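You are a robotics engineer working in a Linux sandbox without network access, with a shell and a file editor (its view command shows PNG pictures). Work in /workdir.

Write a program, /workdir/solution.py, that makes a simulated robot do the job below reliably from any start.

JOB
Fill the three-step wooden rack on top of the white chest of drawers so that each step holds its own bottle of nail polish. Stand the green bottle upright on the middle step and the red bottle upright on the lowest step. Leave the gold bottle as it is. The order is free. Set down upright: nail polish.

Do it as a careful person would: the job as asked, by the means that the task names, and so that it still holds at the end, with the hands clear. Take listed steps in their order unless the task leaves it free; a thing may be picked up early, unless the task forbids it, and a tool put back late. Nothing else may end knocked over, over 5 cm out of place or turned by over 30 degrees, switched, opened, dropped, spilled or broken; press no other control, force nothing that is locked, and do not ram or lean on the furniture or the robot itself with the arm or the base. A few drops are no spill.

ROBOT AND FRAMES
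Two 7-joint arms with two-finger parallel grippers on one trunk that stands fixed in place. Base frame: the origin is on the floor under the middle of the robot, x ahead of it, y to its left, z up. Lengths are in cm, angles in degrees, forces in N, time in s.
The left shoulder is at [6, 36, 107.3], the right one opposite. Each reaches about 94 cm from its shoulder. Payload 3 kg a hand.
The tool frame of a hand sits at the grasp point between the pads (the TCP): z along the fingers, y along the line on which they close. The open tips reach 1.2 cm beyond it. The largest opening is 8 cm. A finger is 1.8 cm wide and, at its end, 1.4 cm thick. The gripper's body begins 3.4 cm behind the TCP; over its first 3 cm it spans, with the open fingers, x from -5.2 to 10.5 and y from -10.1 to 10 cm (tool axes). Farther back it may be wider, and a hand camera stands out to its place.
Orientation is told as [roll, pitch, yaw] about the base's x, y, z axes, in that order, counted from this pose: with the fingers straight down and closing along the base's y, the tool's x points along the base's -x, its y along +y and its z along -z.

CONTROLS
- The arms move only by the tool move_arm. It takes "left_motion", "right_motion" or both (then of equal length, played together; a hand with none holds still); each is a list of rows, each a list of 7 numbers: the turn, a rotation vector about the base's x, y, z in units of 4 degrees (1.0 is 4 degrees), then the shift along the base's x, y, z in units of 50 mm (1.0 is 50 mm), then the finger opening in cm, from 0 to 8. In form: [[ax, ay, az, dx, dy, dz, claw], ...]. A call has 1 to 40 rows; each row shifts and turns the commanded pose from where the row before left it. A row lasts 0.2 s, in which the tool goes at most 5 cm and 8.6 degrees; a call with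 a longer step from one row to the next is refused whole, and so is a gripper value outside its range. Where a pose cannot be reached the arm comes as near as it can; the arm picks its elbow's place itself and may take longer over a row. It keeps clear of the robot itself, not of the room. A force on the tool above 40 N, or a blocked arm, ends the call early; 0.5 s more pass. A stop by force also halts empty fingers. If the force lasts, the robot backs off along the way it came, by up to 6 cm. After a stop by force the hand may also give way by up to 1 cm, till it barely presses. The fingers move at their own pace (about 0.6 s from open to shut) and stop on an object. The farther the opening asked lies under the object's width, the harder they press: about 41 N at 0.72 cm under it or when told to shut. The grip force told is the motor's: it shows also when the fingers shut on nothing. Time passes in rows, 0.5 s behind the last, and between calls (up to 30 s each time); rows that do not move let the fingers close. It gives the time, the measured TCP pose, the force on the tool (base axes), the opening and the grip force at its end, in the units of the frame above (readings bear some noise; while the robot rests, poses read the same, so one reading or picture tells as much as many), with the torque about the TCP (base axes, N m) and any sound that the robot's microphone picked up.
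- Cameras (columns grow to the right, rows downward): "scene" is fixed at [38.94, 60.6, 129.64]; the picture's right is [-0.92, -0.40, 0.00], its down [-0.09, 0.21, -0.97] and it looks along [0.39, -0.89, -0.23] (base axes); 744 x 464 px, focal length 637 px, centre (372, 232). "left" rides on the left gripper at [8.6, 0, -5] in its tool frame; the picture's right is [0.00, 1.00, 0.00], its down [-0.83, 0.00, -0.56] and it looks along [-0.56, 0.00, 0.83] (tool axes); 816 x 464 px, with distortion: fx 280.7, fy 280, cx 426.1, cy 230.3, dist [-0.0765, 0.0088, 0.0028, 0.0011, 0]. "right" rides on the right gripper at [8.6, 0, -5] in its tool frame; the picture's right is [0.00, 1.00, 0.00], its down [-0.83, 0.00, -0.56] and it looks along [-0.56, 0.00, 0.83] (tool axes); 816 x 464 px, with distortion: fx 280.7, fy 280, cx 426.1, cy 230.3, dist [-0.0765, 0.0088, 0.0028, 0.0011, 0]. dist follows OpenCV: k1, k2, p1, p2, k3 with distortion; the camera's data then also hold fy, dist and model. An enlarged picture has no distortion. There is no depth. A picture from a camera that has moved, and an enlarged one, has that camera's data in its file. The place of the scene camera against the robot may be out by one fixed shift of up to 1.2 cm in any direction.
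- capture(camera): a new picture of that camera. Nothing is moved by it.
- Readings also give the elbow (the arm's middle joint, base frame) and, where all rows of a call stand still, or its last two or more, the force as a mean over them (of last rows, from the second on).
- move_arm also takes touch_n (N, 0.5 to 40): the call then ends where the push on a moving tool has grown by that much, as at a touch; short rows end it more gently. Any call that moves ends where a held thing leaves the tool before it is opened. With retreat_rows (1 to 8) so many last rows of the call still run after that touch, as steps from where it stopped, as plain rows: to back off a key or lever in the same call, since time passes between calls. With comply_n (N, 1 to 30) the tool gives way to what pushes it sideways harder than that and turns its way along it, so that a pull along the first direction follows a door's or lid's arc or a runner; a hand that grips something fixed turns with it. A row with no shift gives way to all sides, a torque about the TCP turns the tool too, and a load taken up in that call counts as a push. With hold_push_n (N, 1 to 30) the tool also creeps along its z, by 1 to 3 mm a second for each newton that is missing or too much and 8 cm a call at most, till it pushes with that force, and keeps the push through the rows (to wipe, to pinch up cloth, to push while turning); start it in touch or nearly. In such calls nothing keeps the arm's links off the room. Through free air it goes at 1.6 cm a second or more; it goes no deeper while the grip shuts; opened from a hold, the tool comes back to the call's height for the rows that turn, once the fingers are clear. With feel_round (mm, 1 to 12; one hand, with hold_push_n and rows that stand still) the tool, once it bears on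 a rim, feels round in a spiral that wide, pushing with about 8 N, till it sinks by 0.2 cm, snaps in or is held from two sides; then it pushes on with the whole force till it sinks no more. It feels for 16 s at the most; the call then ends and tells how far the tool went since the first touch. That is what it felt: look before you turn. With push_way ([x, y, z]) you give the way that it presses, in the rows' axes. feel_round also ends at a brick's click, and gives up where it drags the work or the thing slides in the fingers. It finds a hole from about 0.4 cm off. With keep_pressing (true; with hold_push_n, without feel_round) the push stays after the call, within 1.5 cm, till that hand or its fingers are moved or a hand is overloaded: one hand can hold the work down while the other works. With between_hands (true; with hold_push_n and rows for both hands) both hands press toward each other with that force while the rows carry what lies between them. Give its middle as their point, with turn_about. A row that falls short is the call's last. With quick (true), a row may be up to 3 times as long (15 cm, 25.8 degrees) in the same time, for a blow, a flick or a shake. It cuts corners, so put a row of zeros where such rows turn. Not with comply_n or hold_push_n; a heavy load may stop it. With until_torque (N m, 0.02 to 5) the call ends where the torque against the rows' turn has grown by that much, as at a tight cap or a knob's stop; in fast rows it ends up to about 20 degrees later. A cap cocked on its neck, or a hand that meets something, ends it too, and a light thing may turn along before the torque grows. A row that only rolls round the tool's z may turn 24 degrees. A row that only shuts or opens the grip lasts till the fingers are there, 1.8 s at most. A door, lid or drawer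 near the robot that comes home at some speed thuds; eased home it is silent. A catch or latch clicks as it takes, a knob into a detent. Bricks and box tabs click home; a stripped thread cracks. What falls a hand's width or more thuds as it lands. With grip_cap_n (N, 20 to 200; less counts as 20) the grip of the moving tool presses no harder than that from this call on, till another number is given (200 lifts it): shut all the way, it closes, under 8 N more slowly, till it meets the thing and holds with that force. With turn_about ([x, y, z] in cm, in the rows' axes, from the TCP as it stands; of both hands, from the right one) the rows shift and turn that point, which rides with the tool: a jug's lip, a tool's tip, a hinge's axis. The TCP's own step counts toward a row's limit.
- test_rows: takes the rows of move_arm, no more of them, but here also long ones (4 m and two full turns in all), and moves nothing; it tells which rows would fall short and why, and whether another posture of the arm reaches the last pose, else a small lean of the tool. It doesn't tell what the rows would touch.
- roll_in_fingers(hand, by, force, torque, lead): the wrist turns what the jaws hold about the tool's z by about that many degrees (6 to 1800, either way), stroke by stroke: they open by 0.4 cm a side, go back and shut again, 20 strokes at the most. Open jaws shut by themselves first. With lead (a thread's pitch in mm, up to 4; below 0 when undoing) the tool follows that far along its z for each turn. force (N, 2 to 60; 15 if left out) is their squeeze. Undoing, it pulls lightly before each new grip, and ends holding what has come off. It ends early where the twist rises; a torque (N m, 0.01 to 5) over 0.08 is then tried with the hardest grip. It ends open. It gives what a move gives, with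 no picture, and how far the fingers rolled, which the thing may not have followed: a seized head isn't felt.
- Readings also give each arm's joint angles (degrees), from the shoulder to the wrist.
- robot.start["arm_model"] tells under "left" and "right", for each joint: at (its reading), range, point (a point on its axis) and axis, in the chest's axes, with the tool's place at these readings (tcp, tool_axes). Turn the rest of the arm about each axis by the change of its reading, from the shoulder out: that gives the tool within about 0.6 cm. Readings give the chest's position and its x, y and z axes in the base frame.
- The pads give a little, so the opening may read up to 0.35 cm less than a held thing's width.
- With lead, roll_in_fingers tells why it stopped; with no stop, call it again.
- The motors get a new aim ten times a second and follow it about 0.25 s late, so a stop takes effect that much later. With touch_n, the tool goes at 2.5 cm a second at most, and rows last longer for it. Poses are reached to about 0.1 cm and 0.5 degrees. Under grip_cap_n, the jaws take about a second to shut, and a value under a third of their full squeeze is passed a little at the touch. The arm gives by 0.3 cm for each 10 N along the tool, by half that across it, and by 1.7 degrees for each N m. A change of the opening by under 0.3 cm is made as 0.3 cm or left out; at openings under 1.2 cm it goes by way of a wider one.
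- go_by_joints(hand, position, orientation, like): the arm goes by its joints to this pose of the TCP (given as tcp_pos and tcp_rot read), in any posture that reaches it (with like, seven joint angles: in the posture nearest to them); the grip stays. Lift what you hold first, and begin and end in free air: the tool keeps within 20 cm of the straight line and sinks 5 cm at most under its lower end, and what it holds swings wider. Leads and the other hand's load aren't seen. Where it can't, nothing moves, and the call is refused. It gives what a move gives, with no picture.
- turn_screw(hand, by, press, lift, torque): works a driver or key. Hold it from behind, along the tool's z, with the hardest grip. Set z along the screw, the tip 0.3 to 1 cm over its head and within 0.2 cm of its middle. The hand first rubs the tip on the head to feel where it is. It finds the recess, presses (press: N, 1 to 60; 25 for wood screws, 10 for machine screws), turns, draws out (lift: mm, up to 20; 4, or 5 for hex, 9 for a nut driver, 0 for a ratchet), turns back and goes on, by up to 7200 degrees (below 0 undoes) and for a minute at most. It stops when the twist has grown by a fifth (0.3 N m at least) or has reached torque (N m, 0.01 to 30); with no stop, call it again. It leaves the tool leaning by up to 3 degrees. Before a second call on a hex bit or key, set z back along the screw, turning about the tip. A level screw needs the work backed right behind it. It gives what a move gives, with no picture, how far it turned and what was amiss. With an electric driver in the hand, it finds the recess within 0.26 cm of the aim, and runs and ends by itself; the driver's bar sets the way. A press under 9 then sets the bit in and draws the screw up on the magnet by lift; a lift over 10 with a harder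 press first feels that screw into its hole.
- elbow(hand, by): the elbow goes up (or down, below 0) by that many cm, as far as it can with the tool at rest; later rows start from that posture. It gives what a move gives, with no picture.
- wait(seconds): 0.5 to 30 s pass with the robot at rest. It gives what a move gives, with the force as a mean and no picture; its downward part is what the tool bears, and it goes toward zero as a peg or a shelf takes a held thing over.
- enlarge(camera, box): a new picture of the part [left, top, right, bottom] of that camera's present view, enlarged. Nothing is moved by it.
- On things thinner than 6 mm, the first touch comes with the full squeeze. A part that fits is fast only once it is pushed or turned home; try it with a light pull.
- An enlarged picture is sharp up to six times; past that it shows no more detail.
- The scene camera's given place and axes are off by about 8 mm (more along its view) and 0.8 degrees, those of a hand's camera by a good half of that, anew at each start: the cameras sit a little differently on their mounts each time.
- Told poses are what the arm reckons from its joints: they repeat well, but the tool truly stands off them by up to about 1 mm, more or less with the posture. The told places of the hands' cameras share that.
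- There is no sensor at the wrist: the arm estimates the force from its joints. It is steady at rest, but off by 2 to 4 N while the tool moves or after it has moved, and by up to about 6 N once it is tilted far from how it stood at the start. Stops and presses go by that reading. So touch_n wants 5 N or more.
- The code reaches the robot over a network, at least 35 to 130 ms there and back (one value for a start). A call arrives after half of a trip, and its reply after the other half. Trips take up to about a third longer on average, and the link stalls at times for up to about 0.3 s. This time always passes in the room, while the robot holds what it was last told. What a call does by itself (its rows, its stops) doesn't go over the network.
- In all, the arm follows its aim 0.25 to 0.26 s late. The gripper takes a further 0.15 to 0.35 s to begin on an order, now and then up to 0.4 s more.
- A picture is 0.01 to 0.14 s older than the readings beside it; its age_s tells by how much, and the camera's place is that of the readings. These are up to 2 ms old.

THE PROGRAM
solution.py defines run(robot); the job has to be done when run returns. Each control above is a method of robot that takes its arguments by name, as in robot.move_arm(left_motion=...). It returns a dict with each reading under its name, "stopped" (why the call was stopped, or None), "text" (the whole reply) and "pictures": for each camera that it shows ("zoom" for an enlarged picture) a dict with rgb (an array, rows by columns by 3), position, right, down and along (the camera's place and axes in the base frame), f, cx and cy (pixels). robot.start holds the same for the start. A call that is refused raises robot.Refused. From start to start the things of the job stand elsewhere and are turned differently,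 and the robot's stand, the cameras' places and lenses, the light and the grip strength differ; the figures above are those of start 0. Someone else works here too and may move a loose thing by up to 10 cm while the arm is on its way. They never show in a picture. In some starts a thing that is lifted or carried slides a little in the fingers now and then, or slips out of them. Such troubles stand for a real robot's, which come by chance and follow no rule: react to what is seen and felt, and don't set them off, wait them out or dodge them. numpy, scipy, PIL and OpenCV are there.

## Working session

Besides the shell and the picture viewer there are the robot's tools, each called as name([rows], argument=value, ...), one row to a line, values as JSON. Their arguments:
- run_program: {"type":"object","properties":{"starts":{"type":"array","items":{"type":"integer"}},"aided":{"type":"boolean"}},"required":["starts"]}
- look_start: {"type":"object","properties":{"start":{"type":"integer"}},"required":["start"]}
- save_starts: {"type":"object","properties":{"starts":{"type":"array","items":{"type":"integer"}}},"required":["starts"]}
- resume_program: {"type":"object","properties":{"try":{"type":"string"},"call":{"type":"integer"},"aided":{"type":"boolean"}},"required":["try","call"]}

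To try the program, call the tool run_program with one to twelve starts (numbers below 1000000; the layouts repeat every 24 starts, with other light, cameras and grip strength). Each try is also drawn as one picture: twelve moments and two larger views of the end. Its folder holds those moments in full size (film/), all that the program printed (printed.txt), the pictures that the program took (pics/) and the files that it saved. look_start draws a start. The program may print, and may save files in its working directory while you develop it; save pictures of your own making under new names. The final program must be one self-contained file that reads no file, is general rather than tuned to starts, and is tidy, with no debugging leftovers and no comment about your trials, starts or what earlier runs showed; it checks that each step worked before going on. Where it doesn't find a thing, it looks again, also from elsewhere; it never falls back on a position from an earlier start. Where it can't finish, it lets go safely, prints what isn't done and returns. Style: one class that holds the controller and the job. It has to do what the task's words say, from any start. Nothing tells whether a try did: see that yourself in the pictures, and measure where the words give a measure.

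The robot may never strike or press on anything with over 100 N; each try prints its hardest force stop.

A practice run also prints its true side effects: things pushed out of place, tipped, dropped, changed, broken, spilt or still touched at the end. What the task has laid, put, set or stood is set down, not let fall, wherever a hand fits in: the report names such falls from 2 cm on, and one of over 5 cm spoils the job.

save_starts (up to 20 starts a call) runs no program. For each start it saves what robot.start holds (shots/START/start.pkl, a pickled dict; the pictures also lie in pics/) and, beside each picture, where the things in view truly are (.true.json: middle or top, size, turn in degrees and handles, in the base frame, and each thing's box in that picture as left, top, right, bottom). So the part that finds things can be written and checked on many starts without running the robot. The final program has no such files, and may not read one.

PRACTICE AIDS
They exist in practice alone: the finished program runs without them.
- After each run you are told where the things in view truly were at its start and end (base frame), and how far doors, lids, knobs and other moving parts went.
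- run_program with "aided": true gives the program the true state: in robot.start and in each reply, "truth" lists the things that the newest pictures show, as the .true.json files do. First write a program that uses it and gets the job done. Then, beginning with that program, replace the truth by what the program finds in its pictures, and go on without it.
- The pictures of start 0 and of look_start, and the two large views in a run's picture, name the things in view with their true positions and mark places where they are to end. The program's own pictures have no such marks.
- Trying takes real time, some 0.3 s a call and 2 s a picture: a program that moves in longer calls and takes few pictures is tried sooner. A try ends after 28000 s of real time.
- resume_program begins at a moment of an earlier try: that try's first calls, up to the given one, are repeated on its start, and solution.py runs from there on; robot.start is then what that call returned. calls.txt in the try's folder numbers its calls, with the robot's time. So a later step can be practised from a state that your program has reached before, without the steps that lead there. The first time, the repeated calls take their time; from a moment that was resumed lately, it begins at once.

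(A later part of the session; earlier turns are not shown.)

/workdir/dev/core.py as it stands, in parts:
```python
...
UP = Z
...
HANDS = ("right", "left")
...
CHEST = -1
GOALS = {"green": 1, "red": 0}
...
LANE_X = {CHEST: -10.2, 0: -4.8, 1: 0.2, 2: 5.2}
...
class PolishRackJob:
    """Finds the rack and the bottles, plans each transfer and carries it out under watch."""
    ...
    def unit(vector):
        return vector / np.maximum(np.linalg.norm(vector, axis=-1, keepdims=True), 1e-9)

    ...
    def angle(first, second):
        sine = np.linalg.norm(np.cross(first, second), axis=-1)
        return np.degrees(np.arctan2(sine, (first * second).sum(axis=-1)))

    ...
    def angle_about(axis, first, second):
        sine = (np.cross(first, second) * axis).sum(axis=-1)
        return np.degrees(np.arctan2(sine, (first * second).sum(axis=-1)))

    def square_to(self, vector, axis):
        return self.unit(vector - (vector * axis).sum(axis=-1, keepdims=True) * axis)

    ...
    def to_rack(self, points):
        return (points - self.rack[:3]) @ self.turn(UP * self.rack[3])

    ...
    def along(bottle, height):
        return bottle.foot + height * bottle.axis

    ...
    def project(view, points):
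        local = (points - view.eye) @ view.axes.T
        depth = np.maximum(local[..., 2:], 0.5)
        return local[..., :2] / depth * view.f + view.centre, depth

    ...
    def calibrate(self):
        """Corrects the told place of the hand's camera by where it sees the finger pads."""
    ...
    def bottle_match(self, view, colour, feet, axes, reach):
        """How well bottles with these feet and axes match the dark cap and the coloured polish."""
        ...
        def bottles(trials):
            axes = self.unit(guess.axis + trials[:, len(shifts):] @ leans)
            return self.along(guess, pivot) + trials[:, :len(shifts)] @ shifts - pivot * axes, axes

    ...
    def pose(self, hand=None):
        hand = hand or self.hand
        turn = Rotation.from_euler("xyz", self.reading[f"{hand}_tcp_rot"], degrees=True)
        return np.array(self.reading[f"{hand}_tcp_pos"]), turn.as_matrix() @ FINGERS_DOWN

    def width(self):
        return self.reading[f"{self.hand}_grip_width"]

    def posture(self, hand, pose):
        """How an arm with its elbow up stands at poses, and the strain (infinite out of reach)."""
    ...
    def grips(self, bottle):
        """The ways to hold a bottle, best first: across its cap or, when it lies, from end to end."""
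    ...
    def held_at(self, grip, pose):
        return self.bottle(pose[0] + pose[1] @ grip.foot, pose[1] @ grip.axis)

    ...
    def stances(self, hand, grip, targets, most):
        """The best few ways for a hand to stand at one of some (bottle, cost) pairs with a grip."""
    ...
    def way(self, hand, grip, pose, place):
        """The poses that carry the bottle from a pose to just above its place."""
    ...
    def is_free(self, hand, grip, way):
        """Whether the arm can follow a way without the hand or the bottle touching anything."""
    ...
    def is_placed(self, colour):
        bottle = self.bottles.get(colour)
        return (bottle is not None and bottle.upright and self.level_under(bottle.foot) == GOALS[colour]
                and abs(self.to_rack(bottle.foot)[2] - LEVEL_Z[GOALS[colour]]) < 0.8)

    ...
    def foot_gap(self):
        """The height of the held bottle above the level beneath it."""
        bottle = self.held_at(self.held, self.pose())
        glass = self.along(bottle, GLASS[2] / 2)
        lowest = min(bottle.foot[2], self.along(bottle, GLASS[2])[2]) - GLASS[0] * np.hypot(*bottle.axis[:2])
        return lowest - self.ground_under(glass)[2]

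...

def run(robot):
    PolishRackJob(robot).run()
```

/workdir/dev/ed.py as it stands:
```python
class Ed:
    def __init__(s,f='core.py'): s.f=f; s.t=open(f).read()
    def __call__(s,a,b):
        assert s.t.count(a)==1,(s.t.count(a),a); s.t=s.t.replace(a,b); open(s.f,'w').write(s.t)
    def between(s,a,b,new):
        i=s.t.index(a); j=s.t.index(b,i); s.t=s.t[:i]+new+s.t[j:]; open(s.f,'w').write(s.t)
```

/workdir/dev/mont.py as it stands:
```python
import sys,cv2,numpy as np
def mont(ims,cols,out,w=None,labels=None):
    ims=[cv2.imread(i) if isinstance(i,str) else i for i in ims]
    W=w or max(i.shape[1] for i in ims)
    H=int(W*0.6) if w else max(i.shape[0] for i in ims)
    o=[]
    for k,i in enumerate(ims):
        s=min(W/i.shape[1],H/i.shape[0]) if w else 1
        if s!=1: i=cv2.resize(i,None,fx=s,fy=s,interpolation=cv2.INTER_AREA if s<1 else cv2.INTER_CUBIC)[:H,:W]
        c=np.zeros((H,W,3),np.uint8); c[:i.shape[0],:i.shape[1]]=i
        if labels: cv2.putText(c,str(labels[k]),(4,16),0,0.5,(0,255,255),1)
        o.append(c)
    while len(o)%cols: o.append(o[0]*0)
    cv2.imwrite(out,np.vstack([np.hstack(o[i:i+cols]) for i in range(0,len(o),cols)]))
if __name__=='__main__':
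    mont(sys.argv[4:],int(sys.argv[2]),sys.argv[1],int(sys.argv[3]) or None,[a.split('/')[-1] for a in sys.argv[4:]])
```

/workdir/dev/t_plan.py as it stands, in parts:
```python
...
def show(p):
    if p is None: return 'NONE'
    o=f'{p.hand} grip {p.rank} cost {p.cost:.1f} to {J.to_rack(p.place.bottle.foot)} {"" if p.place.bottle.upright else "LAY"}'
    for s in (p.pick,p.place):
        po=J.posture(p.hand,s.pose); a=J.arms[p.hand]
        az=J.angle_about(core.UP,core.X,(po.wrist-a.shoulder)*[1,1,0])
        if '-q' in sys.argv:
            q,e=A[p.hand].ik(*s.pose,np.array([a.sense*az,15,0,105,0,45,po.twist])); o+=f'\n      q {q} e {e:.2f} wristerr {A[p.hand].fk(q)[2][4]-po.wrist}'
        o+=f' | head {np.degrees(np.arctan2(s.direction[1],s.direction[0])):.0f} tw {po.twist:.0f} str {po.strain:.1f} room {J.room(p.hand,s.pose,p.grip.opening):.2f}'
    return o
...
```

```bash
cd /workdir/dev; python3 - <<'E'
from ed import Ed
e=Ed()
e.between('    def posture','    def between','''    def posture(self, hand, pose):
        """How an arm, kept in one plane, stands at poses, and the strain (infinite out of reach)."""
        arm, (position, rotation) = self.arms[hand], pose
        tool_z = rotation[..., 2]
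        outward = self.square_to(position - arm.shoulder, tool_z)
        wrist = position - arm.tool * tool_z - arm.offset * outward
        span, line = np.linalg.norm(wrist - arm.shoulder, axis=-1), self.unit(wrist - arm.shoulder)
        cosine = (span ** 2 + arm.fore ** 2 - arm.upper ** 2) / (2 * span * arm.fore)
        bend = self.angle(line, tool_z) - np.degrees(np.arccos(np.clip(cosine, -1, 1))) - arm.kink
        lean = self.angle(self.square_to(tool_z, line), self.square_to(-UP, line))
        low, high = arm.twists
        twist = low + (arm.sense * self.angle_about(tool_z, -outward, rotation[..., 0]) - low) % 360
        spare, leeway = arm.upper + arm.fore - span, np.minimum(twist - low, high - twist)
        strain = (3 * np.maximum(2.5 - spare, 0) + np.maximum(15 - bend, 0) / 8 + (lean / 25) ** 2
                  + np.maximum(45 - leeway, 0) / 10)
        reachable = (spare > 0.25) & (bend > -24) & (lean < 70) & (leeway > 6)
        return SimpleNamespace(strain=np.where(reachable, strain, np.inf), wrist=wrist, bend=bend, twist=twist)

''')
e('kink=np.radians(min(kink, 180 - kink))','kink=min(kink, 180 - kink)')
e('''        like = [float(arm.sense * azimuth), 15.0, 0.0, 105.0, 0.0, 45.0, float(posture.twist)]
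''','''        like = [float(angle) for angle in (arm.sense * azimuth, 15, 0, 105, 0, posture.bend, posture.twist)]
''')
E
sed -i 's/tw {po.twist:.0f}/tw {po.twist:.0f} bend {po.bend:.0f}/' t_plan.py; python3 t_plan.py
```

```text
84.4 -15 green right grip 0 cost 3.1 to [ 0.2 -2.   4.7]  | head -25 tw -137 bend 15 str 0.7 room 3.16 | head 0 tw -164 bend 31 str 0.1 room 0.61 0.5s
84.4 -15 red right grip 0 cost 3.3 to [-4.8  6.   1.2]  | head 5 tw -152 bend 14 str 0.4 room 3.16 | head 0 tw -155 bend 26 str 0.2 room 0.55 0.6s
84.4 -2 green right grip 0 cost 3.2 to [ 0.2 -4.   4.7]  | head -5 tw -146 bend 14 str 0.6 room 3.16 | head 0 tw -155 bend 39 str 0.2 room 0.61 0.5s
84.4 -2 red right grip 0 cost 2.9 to [-4.8  4.   1.2]  | head 25 tw -165 bend 17 str 0.2 room 3.16 | head 0 tw -147 bend 35 str 0.4 room 0.55 0.7s
90 -2 green right grip 1 cost 4.9 to [ 0.2 -7.   4.7]  | head -15 tw -133 bend 13 str 1.4 room 3.14 | head 0 tw -157 bend 33 str 0.4 room 0.65 0.4s
90 -2 red right grip 0 cost 3.1 to [-4.8  0.   1.2]  | head 20 tw -162 bend 22 str 0.1 room 3.16 | head 0 tw -152 bend 40 str 0.3 room 0.55 0.6s
90 -15 green right grip 0 cost 2.8 to [ 0.2 -2.   4.7]  | head -15 tw -149 bend 14 str 0.5 room 3.16 | head 0 tw -165 bend 41 str 0.2 room 0.61 0.3s
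90 -15 red right grip 0 cost 2.8 to [-4.8  6.   1.2]  | head 10 tw -160 bend 16 str 0.2 room 3.16 | head 0 tw -157 bend 33 str 0.2 room 0.55 0.5s
95.4 -12 green right grip 4 cost 8.5 to [ 0.2 -8.   4.7]  | head -35 tw -113 bend 13 str 3.7 room 3.18 | head 0 tw -163 bend 14 str 0.4 room 0.86 0.2s
95.4 -12 red right grip 1 cost 3.5 to [-4.8  2.   1.2]  | head 10 tw -158 bend 11 str 0.9 room 3.14 | head 0 tw -157 bend 30 str 0.3 room 0.65 0.3s
95.2 -5 green right grip 4 cost 11.1 to [  0.2 -10.    4.7]  | head -30 tw -113 bend 15 str 3.5 room 3.18 | head 5 tw -166 bend 16 str 2.7 room 0.66 0.2s
95.2 -5 red right grip 1 cost 4.8 to [-4.8 -3.   1.2]  | head 15 tw -158 bend 14 str 0.4 room 3.14 | head 5 tw -162 bend 30 str 0.5 room 0.43 0.3s
96 -2 green right grip 4 cost 15.4 to [  0.2 -11.    4.7]  | head 10 tw -163 bend -16 str 4.1 room 2.83 | head 5 tw -164 bend 22 str 6.4 room 0.66 0.2s
96 -2 red right grip 3 cost 6.7 to [-4.8 -4.   1.2]  | head 20 tw -160 bend 4 str 1.7 room 3.15 | head 10 tw -165 bend 18 str 0.4 room 0.42 0.3s
96 1 green right grip 0 cost 1.1 to [-20. -10.   0.]  | head 5 tw -160 bend 20 str 0.2 room 3.16 | head 5 tw -160 bend 20 str 0.2 room 3.16 1.0s
96 1 red left grip 1 cost 11.4 to [-4.8 10.   1.2]  | head 10 tw -140 bend 14 str 1.0 room 3.14 | head 0 tw -158 bend 30 str 0.6 room 0.65 2.3s
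```

```bash
cd /workdir/dev; python3 - <<'E'
from ed import Ed
e=Ed()
e('np.maximum(15 - bend, 0) / 8','np.maximum(5 - bend, 0) / 10')
e.between('    def plan(self)','    # ------------------------------------------------------------------ the job','''    def plan_for(self, purpose):
        """The easiest transfer of the bottle in hand that serves a purpose, if there is one."""
        bottle, plans = self.bottles[self.colour], []
        for hand in HANDS:
            targets = self.targets(hand, purpose)
            for rank, grip in enumerate(self.grips(bottle)):
                picks = self.stances(hand, grip, [(bottle, 0.0)], 6)
                places = self.stances(hand, grip, targets, 12) if picks else []
                cost = 6 * (hand != self.hand) + 5 * self.setbacks[hand, rank] + 0.3 * rank
                plans += [SimpleNamespace(hand=hand, rank=rank, grip=grip, pick=pick, place=place,
                                          cost=cost + pick.cost + place.cost)
                          for pick, place in product(picks, places)]
        for plan in sorted(plans, key=lambda plan: plan.cost)[:300]:
            if self.is_free(plan.hand, plan.grip, self.way(plan.hand, plan.grip, plan.pick.pose, plan.place)):
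                return plan
        return None

    def plan(self):
        """The next transfer: onto a step if that can be done, else one that prepares for it."""
        waiting = [colour for colour in GOALS if colour in self.bottles and not self.is_placed(colour)]
        for (upright, purpose), colour in product(PURPOSES, waiting):
            self.colour = colour
            plan = self.plan_for(purpose) if self.bottles[colour].upright == upright else None
            if plan:
                return plan
        return None

''')
e('''MOST_ATTEMPTS = 16
''','''PURPOSES = ((True, "goal"), (False, "stand"), (False, "lay"), (True, "stand"))
MOST_ATTEMPTS = 16
''')
e('''        places = product(np.linspace(LANE_X[CHEST] - 2, self.firm_x, 3), np.arange(-10, 11, 4.0))
''','''        places = [(a, b) for a in np.linspace(LANE_X[CHEST] - 2, self.firm_x, 3) for b in range(-10, 11, 4)
                  if np.hypot(a - x, b - y) > 4 or not self.bottles[self.colour].upright]
''')
e('''            if not self.survey() or attempt == MOST_ATTEMPTS:
                return
            for self.colour in [colour for colour in GOALS if colour in self.bottles and not self.is_placed(colour)]:
                plan = self.plan()
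                if plan:
                    break
            else:
                return
''','''            plan = self.survey() and attempt < MOST_ATTEMPTS and self.plan()
            if not plan:
                return
''')
E
cat > wrap.py <<'E'


# ---------------------------------------------------------------- development wrapper
import pickle, time, json
np.set_printoptions(precision=2, suppress=True, linewidth=200)
OPT = __OPT__


class Proxy:
    def __init__(s, robot):
        s.r = robot; s.start = robot.start; s.Refused = robot.Refused; s.log = []; s.truth = robot.start.get('truth', []); s.job = None; s.n = 0
        s.ey = 0

    def __getattr__(s, name):
        def call(**kw):
            s.n += 1
            try:
                r = getattr(s.r, name)(**kw)
            except s.Refused as e:
                say('REFUSED', name, str(e)[:150]); raise
            if r.get('pictures'):
                s.truth = r.get('truth', [])
                J = s.job
                import sys
                f = sys._getframe(2); tag = f.f_code.co_name
                if tag.startswith('<'): tag = f.f_back.f_code.co_name
                p = dict(r['pictures']['zoom']); p['rgb'] = cv2.imencode('.png', p['rgb'])[1]
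                h = kw['camera']
                s.log.append(dict(tag=tag, n=s.n, pic=p, hand=h, colour=J.colour, truth=s.truth, rack=None if J.rack is None else J.rack.copy(),
                                  held=None if J.held is None else dict(vars(J.held)), bottles={c: dict(vars(b)) for c, b in J.bottles.items()},
                                  eye=(J.arms[h].eye.copy(), J.arms[h].eye_axes.copy()),
                                  state={k: v for k, v in J.reading.items() if k not in ('pictures', 'truth', 'text', 'arm_model')}))
            else:
                if 'right_elbow' in r: s.ey = max(s.ey, -r['right_elbow'][1], r['left_elbow'][1])
                st = r.get('stopped')
                if st and 'as much as was asked' not in st: say('STOP', name, st[:70])
                t = r['text']
                for w in ('heard', 'sound', 'thud'):
                    if w in t: say('SOUND', t[max(0, t.index(w) - 20):t.index(w) + 50].replace('\n', ' ')); break
            return r
        return call


LINES = []
def say(*a, v=0):
    line = ' '.join(str(x) for x in a)
    LINES.append(line)
    if v <= OPT.get('v', 0): print(line)


class Dev(PolishRackJob):
    def true_err(s, b):
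        T = s.robot.truth; c = s.along(b, 2.35)
        bs = [t for t in T if t['name'] == 'nail polish bottle']
        if not bs: return ''
        t = min(bs, key=lambda t: np.linalg.norm(t['centre'] - c))
        return f"err {c - t['centre']} tilt {t['tilt']}/{s.angle(b.axis, UP):.0f}"

    def rack_err(s):
        m = [t for t in s.robot.truth if 'middle' in t['name']]
        if m: s.true_rack = np.array([m[0]['top'][0] - 0.2, m[0]['top'][1], m[0]['top'][2] - 4.7, 0])
        return s.rack - s.true_rack if hasattr(s, 'true_rack') else s.rack

    def survey(s):
        r = super().survey()
        say('survey', f"#{s.robot.n} t{s.reading['time']:.0f}", s.hand, s.arms[s.hand].calibrated, s.rack_err(), *[f"{c} {s.to_rack(b.foot).round(1)} {'' if b.upright else b.axis} m{s.matches.get(c, 0):.2f} {s.true_err(b)};" for c, b in s.bottles.items()], v=1)
        if len(s.bottles) < 2: say('MISSING', list(s.bottles))
        return r

    matches = {}
    def find_bottle(s, views, colour, expected):
        b = super().find_bottle(views, colour, expected)
        if b: s.matches[colour] = max(s.bottle_match(v, colour, b.foot[None], b.axis[None], 0.1)[0] for v in views)
        return b

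    def plan(s):
        p = super().plan()
        if p: say('plan', s.colour, p.hand, 'rank', p.rank, 'from', s.to_rack(p.pick.bottle.foot).round(1), '' if p.pick.bottle.upright else f'LYING {p.pick.bottle.axis}', 'to', s.to_rack(p.place.bottle.foot).round(1), '' if p.place.bottle.upright else 'LAY', f'cost {p.cost:.1f}')
        return p

    def reach_for(s, plan):
        b = super().reach_for(plan)
        say('  reach', b and s.true_err(b), s.reading[s.hand + '_joint angles'], v=1 if b else 0)
        return b

    def grasp(s, plan, bottle):
        z = s.rack[2]; r = super().grasp(plan, bottle)
        say('  grasp', r, s.width(), f'dz {s.rack[2] - z:.2f}', s.true_err(s.held_at(s.held, s.pose())) if r else '', v=1 if r else 0)
        return r

    def check_grip(s):
        old = s.held_at(s.held, s.pose())
        r = super().check_grip()
        if s.held:
            b = s.held_at(s.held, s.pose())
            say('  check', f'#{s.robot.n}', r, 'w', s.width(), s.to_rack(b.foot).round(1), 'd', b.foot - old.foot, s.true_err(b), v=2 if r else 0)
        else: say('  LOST at', f'#{s.robot.n}', s.to_rack(old.foot).round(1))
        return r

    def confirm_rack(s):
        r = super().confirm_rack(); say('  confirm', r, s.rack_err(), v=1 if r else 0); return r

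    def lower(s):
        r = super().lower(); say('  lower', r, f'gap {s.foot_gap():.2f}', s.to_rack(s.held_at(s.held, s.pose()).foot), s.reading[s.hand + '_joint angles'], v=1 if r else 0); return r

    def move(s, pose, step=3.0, **o):
        r = super().move(pose, step, **o)
        if not r and o.get('touch_n', 99) > 8: say('  MOVE failed', f'#{s.robot.n}', s.pose()[0] - pose[0], s.reading['stopped'], s.reading[s.hand + '_joint angles'])
        return r

    def swing_to(s, hand, pose):
        r = super().swing_to(hand, pose)
        if not r: say('  SWING failed', hand, pose[0])
        return r

__EXTRA__

def run(robot):
    P = Proxy(robot); J = Dev(P); P.job = J; t = time.process_time()
    try: J.run()
    finally:
        say(f"calls {P.n} time {J.reading['time']:.0f} cpu {time.process_time() - t:.0f} elbow {P.ey:.0f}")
        open('lines.txt', 'w').write('\n'.join(LINES) + '\n')
        pickle.dump((dict(robot.start), P.log), open('log.pkl', 'wb'))
E
cat > build.py <<'E'
import sys
s=open('/workdir/dev/core.py').read()
if sys.argv[1]!='final':
    opt=sys.argv[2] if len(sys.argv)>2 else '{}'
    extra=open('/workdir/dev/'+sys.argv[3]).read() if len(sys.argv)>3 else ''
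    s=s[:s.index('def run(robot)')]+open('/workdir/dev/wrap.py').read().replace('__OPT__',opt).replace('__EXTRA__',extra)
open('/workdir/solution.py','w').write(s)
compile(s,'solution.py','exec')
E
python3 build.py dev "{'v':2}"; python3 -m pyflakes core.py 2>&1 | head
```

```text
python3.13: No module named pyflakes
```

run_program(starts=[0], aided=true)

```text
start 0: the program ran to its end; ended at 115 s after 103 calls; force stops 0; side effects: none; picture: runs/006_start0/film.png
truly, at the start (base frame, cm): nail polish bottle middle [72.5, -20.0, 94.3], turned -90.0 degrees; polish rack middle step top [92.7, -10.0, 96.7], turned -90.0 degrees; nail polish bottle middle [72.5, 0.0, 94.3], turned -90.0 degrees; polish rack front step top [87.7, -10.0, 93.2], turned -90.0 degrees; polish brush cap middle [72.5, -20.0, 95.8], turned -90.0 degrees; polish brush cap middle [72.5, 0.0, 95.8], turned -90.0 degrees
truly, at the end (base frame, cm): nail polish bottle middle [92.9, -14.0, 99.0], turned -96.0 degrees; polish rack middle step top [92.7, -10.0, 96.7], turned -90.0 degrees; nail polish bottle middle [88.2, -7.3, 95.5], turned -107.0 degrees; polish rack front step top [87.7, -10.0, 93.2], turned -90.0 degrees; polish brush cap middle [88.2, -7.3, 97.0], turned -107.0 degrees; polish brush cap middle [92.9, -14.0, 100.5], turned -96.0 degrees; polish brush cap middle [97.7, 0.0, 104.0], turned -90.0 degrees; polish rack middle [92.5, -10.0, 96.4], turned -90.0 degrees; nail polish bottle middle [97.7, 0.0, 102.5], turned -90.0 degrees; top craft chest drawer middle [74.1, -10.0, 79.7], slid to 0.0 (shut 0.0, open 34.3)
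truly, parts that move: top craft chest drawer slides from 0 (shut) to 343 (open) mm: 0 at the start, 0 to 0 on the way, 0 at the end; second craft chest drawer slides from 0 (shut) to 343 (open) mm: 0 at the start, 0 to 0 on the way, 0 at the end; mixer cup slides from 0 (shut) to 3 (open) mm: -0 at the start, -0 to -0 on the way, -0 at the end
-0.12 -0.07 -0.73  0.22] red [-20.2  10.4   0. ]  m0.51 err [-0.39  0.24 -0.68] tilt 0/0; green [-20.3 -10.2   0. ]  m0.47 err [-0.33 -0.23 -0.64] tilt 0/0;
plan green right rank 4 from [-20.3 -10.2   0. ]  to [ 0.2 -4.   4.7]  cost 6.4
  reach err [-0.02 -0.05 -0.64] tilt 0/0 [59.0, 39.9, -58.1, 121.1, -42.1, -26.7, -112.4]
  grasp True 1.6 dz 0.32 err [-0.25 -0.01 -0.42] tilt 2/0
  check #50 True w 1.6 [-20.4 -10.    1. ] d [0. 0. 0.] err [-0.15 -0.02 -0.43] tilt 2/0
  check #52 True w 1.6 [-15.2  -7.    1.4] d [0. 0. 0.] err [-0.23  0.01 -0.37] tilt 2/0
  check #54 True w 1.6 [-10.2  -4.    1.4] d [0. 0. 0.] err [-0.14 -0.04 -0.31] tilt 2/0
  check #56 True w 1.6 [-10.2  -3.9   2.4] d [0. 0. 0.] err [-0.21 -0.03 -0.44] tilt 2/0
  confirm True [ 0.01 -0.09 -0.41  0.11]
  check #59 True w 1.6 [-4.8 -4.1  2.5] d [0. 0. 0.] err [-0.18  0.01 -0.35] tilt 2/0
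  check #61 True w 1.6 [-4.9 -4.   6. ] d [0. 0. 0.] err [-0.14 -0.05 -0.45] tilt 2/0
  check #63 True w 1.6 [ 0.3 -4.1  6. ] d [0. 0. 0.] err [-0.15 -0.04 -0.35] tilt 1/0
  lower True gap -0.01 [ 0.23 -3.97  4.71] [9.4, 55.2, 4.9, 62.2, -39.3, 12.4, -140.1]
survey #72 t82 right True [-0.16 -0.04 -0.72  0.24] red [-20.2  10.4  -0. ]  m0.52 err [-0.44  0.24 -0.68] tilt 0/0; green [ 0.5 -4.   4.7]  m0.24 err [-0.09 -0.04 -0.67] tilt 0/0;
plan red right rank 0 from [-20.2  10.4  -0. ]  to [-4.8  3.   1.2]  cost 2.7
  reach err [-0.35 -0.15 -0.68] tilt 0/0 [31.8, 31.8, -3.9, 100.1, -15.4, 19.7, -152.9]
  grasp True 1.62 dz 0.36 err [-0.6  -0.12 -0.42] tilt 0/0
  check #83 True w 1.62 [-20.2  10.    1.3] d [0. 0. 0.] err [-0.53 -0.1  -0.39] tilt 1/0
  check #85 True w 1.62 [-16.9   7.6   1.3] d [0. 0. 0.] err [-0.55 -0.08 -0.39] tilt 0/0
  check #87 True w 1.62 [-13.5   5.4   1.3] d [0. 0. 0.] err [-0.53 -0.01 -0.42] tilt 1/0
  check #89 True w 1.62 [-10.2   3.    1.3] d [0. 0. 0.] err [-0.6   0.08 -0.39] tilt 0/0
  check #91 True w 1.62 [-10.2   3.    2.5] d [0. 0. 0.] err [-0.58  0.03 -0.44] tilt 1/0
  confirm True [-0.14 -0.25 -0.37 -0.02]
  check #94 True w 1.62 [-4.8  3.   2.6] d [0. 0. 0.] err [-0.55  0.   -0.36] tilt 1/0
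  lower True gap -0.04 [-4.78  3.01  1.17] [24.1, 54.6, -5.9, 58.4, -9.6, 39.5, -153.1]
survey #103 t114 right True [-0.14 -0.06 -0.71  0.24] red [-4.4  2.8  1.2]  m0.25 err [-0.22  0.08 -0.66] tilt 0/0; green [ 0.5 -4.   4.7]  m0.24 err [-0.06 -0.04 -0.67] tilt 0/0;
The green bottle stands on the middle step.
The red bottle stands on the lowest step.
calls 103 time 114 cpu 16 elbow 36
```

View /workdir/runs/006_start0/film.png

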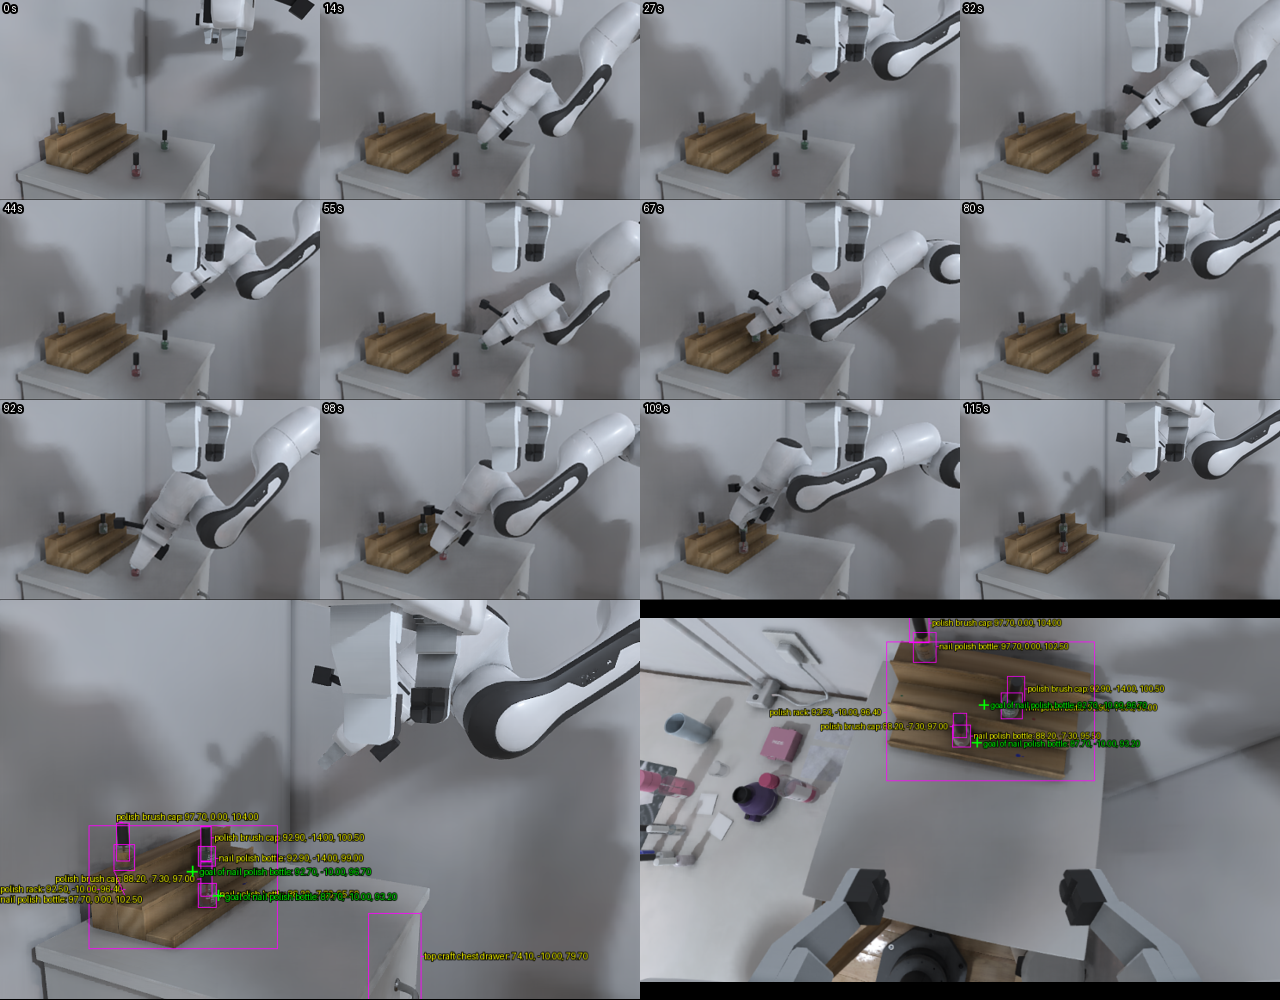

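```bash
cd /workdir/dev; cat > data.py <<'E'
import pickle,numpy as np,glob,cv2
from types import SimpleNamespace as NS
import core
np.set_printoptions(precision=2,suppress=True,linewidth=200)
def load(run):
    st,L=pickle.load(open(f'/workdir/runs/{run}/log.pkl','rb'))
    J=core.PolishRackJob(NS(start=st))
    for r in L: r['pic']=dict(r['pic'],rgb=cv2.imdecode(r['pic']['rgb'],1))
    m=[t for r in [st]+L for t in r.get('truth',[]) if 'middle' in t['name']]
    if m: m=m[0]['top']; J.true_rack=np.array([m[0]-0.2,m[1],92.,0.])
    return J,L
def view(J,r,keep=False):
    J.reading=r['state']; J.hand=r['hand']; J.colour=r['colour']
    if not keep:
        a=J.arms[J.hand]; a.eye,a.eye_axes=r['eye']; J.rack=None if r['rack'] is None else r['rack'].copy()
    J.held=r['held'] and NS(**r['held']); J.bottles={c:NS(**b) for c,b in r['bottles'].items()}
    v=J.view(r['pic'],J.hand); v.rgb=r['pic']['rgb']; return v
def truebottle(r,near):
    bs=[t for t in r['truth'] if t['name']=='nail polish bottle']; cs=[t for t in r['truth'] if t['name']=='polish brush cap']
    if not bs: return None
    b=min(bs,key=lambda t:np.linalg.norm(np.array(t['centre'])-near)); c=np.array(b['centre'])
    u=core.UP
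    if b['tilt']>4 and cs:
        k=min(cs,key=lambda t:np.linalg.norm(np.array(t['centre'])-c)); u=np.array(k['centre'])-c; u/=np.linalg.norm(u)
    return core.PolishRackJob.bottle(c-2.35*u,u)
E
cat > showlog.py <<'E'
import sys
from data import *
from mont import mont
J,L=load(sys.argv[1])
if len(sys.argv)==2: print([(i,r['n'],r['tag'][:8]) for i,r in enumerate(L)]); sys.exit()
idx=[int(a) for a in sys.argv[4:]] or range(len(L))
mont([L[i]['pic']['rgb'][:,:,::-1].copy() for i in idx],int(sys.argv[2]),'/workdir/pics/a.png',int(sys.argv[3]) or None,[f"{i} #{L[i]['n']} {L[i]['tag']}" for i in idx])
E
python3 showlog.py 006_start0; head -3 ../runs/006_start0/lines.txt; python3 showlog.py 006_start0 4 450 0 1 2 3 4 5 6 7 12 16 17 18 19 20 27 32
```

```text
[(0, 3, 'calibrat'), (1, 4, 'survey'), (2, 5, 'survey'), (3, 6, 'survey'), (4, 8, 'reach_fo'), (5, 10, 'reach_fo'), (6, 12, 'see_betw'), (7, 14, 'see_betw'), (8, 21, 'survey'), (9, 22, 'survey'), (10, 23, 'survey'), (11, 25, 'reach_fo'), (12, 27, 'reach_fo'), (13, 29, 'see_betw'), (14, 31, 'see_betw'), (15, 38, 'survey'), (16, 39, 'survey'), (17, 40, 'survey'), (18, 42, 'reach_fo'), (19, 44, 'reach_fo'), (20, 46, 'see_betw'), (21, 48, 'see_betw'), (22, 50, 'see_betw'), (23, 52, 'see_betw'), (24, 54, 'see_betw'), (25, 56, 'see_betw'), (26, 57, 'confirm_'), (27, 59, 'see_betw'), (28, 61, 'see_betw'), (29, 63, 'see_betw'), (30, 70, 'survey'), (31, 71, 'survey'), (32, 72, 'survey'), (33, 74, 'reach_fo'), (34, 76, 'reach_fo'), (35, 78, 'see_betw'), (36, 80, 'see_betw'), (37, 83, 'see_betw'), (38, 85, 'see_betw'), (39, 87, 'see_betw'), (40, 89, 'see_betw'), (41, 91, 'see_betw'), (42, 92, 'confirm_'), (43, 94, 'see_betw'), (44, 101, 'survey'), (45, 102, 'survey'), (46, 103, 'survey')]
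survey #6 t6 right True [-0.17 -0.03 -0.69  0.3 ] red [-20.2  10.4   0. ]  m0.52 err [-0.46  0.23 -0.64] tilt 0/0; green [-20.3 -10.1   0. ]  m0.48 err [-0.38 -0.25 -0.64] tilt 0/0;
plan green right rank 1 from [-20.3 -10.1   0. ]  to [ 0.2 -7.   4.7]  cost 3.6
  reach err [-0.26 -0.06 -0.64] tilt 0/0 [27.0, 22.4, -17.5, 119.5, -35.5, 2.5, -132.0]
```

View /workdir/pics/a.png

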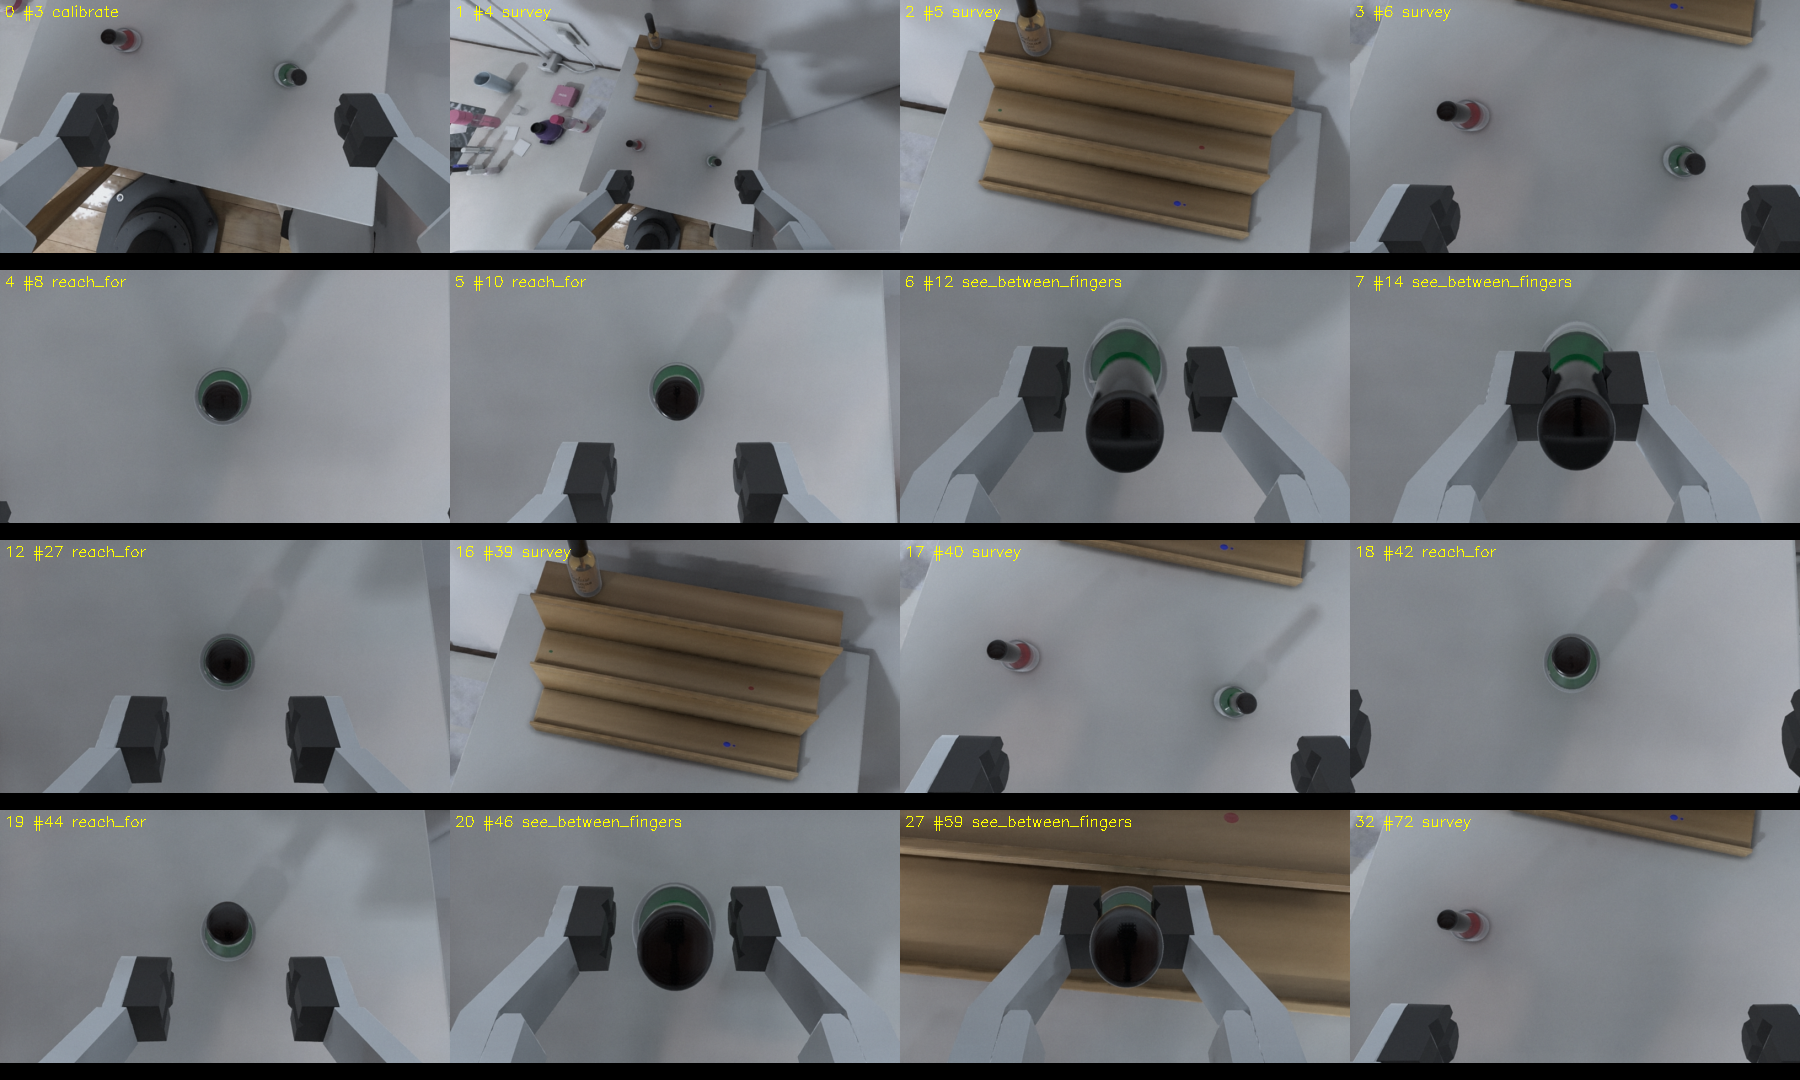

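```bash
cd /workdir/dev; sed -n 3,9p ../runs/006_start0/lines.txt | cut -c1-150; cat > t_cal.py <<'E'
from data import *
import sys
from mont import mont
ims=[]
for run in sys.argv[1:]:
    J,L=load(run)
    for r in L:
        if r['tag']=='calibrate':
            v=view(J,r); a=J.arms[J.hand]; e0=a.eye.copy(); J.look=lambda **k:v; J.calibrate(); print(run,a.eye-e0)
            v=J.view(r['pic'],J.hand); p,R=J.pose(); im=r['pic']['rgb'][:,:,::-1].copy(); im=cv2.resize(np.clip(im*1.8,0,255).astype(np.uint8),None,fx=2,fy=2)
            for s in(1,-1):
                px=J.project(v,p+((core.PAD_OUTLINE+[0,J.width()/2,0])*[1,s,1])@R.T)[0]
                cv2.polylines(im,[np.int32((px*2+0.5)*8)],True,(0,255,255),1,cv2.LINE_AA,3)
            ims.append(im[250:750])
mont(ims,1,'/workdir/pics/a.png')
E
python3 t_cal.py 006_start0
```

```text
  reach err [-0.26 -0.06 -0.64] tilt 0/0 [27.0, 22.4, -17.5, 119.5, -35.5, 2.5, -132.0]
  grasp False 1.55 dz 0.00 
survey #23 t27 right True [-0.15 -0.02 -0.7   0.28] red [-20.2  10.4   0. ]  m0.51 err [-0.41  0.25 -0.65] tilt 0/0; green [-20.3 -10.2   0. ]  m0.48 
plan green right rank 3 from [-20.3 -10.2   0. ]  to [ 0.2 -2.   4.7]  cost 5.2
  reach err [-0.14 -0.03 -0.64] tilt 0/0 [49.3, 30.1, -45.0, 119.6, -48.0, -11.7, -112.2]
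  grasp False 1.55 dz 0.00 
survey #40 t47 right True [-0.12 -0.07 -0.73  0.22] red [-20.2  10.4   0. ]  m0.51 err [-0.39  0.24 -0.68] tilt 0/0; green [-20.3 -10.2   0. ]  m0.47 
006_start0 [-0.11 -0.   -0.05]
```

View /workdir/pics/a.png

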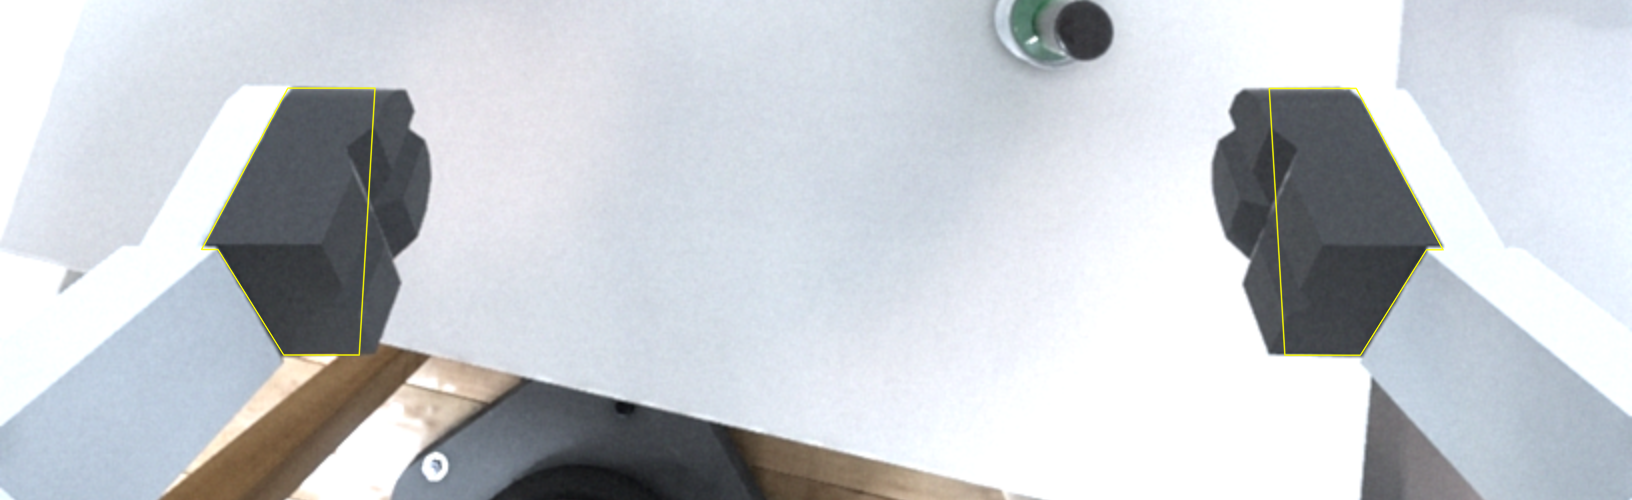

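```bash
cd /workdir/dev; python3 - <<'E'
from data import *
from mont import mont
J,L=load('006_start0'); ims=[]
r=L[45]; v=view(J,r); y0,y1,x0,x1=100,380,330,630
c=lambda im:cv2.resize(im[y0:y1,x0:x1],None,fx=2,fy=2)
ims.append(c(np.clip(v.rgb[:,:,::-1]*1.8,0,255).astype(np.uint8)))
for k in('red','green'): ims.append(c(np.uint8(np.dstack([v.maps[k]*190]*3))))
mont(ims,3,'/workdir/pics/a.png')
E
```

```text
(no output)
```

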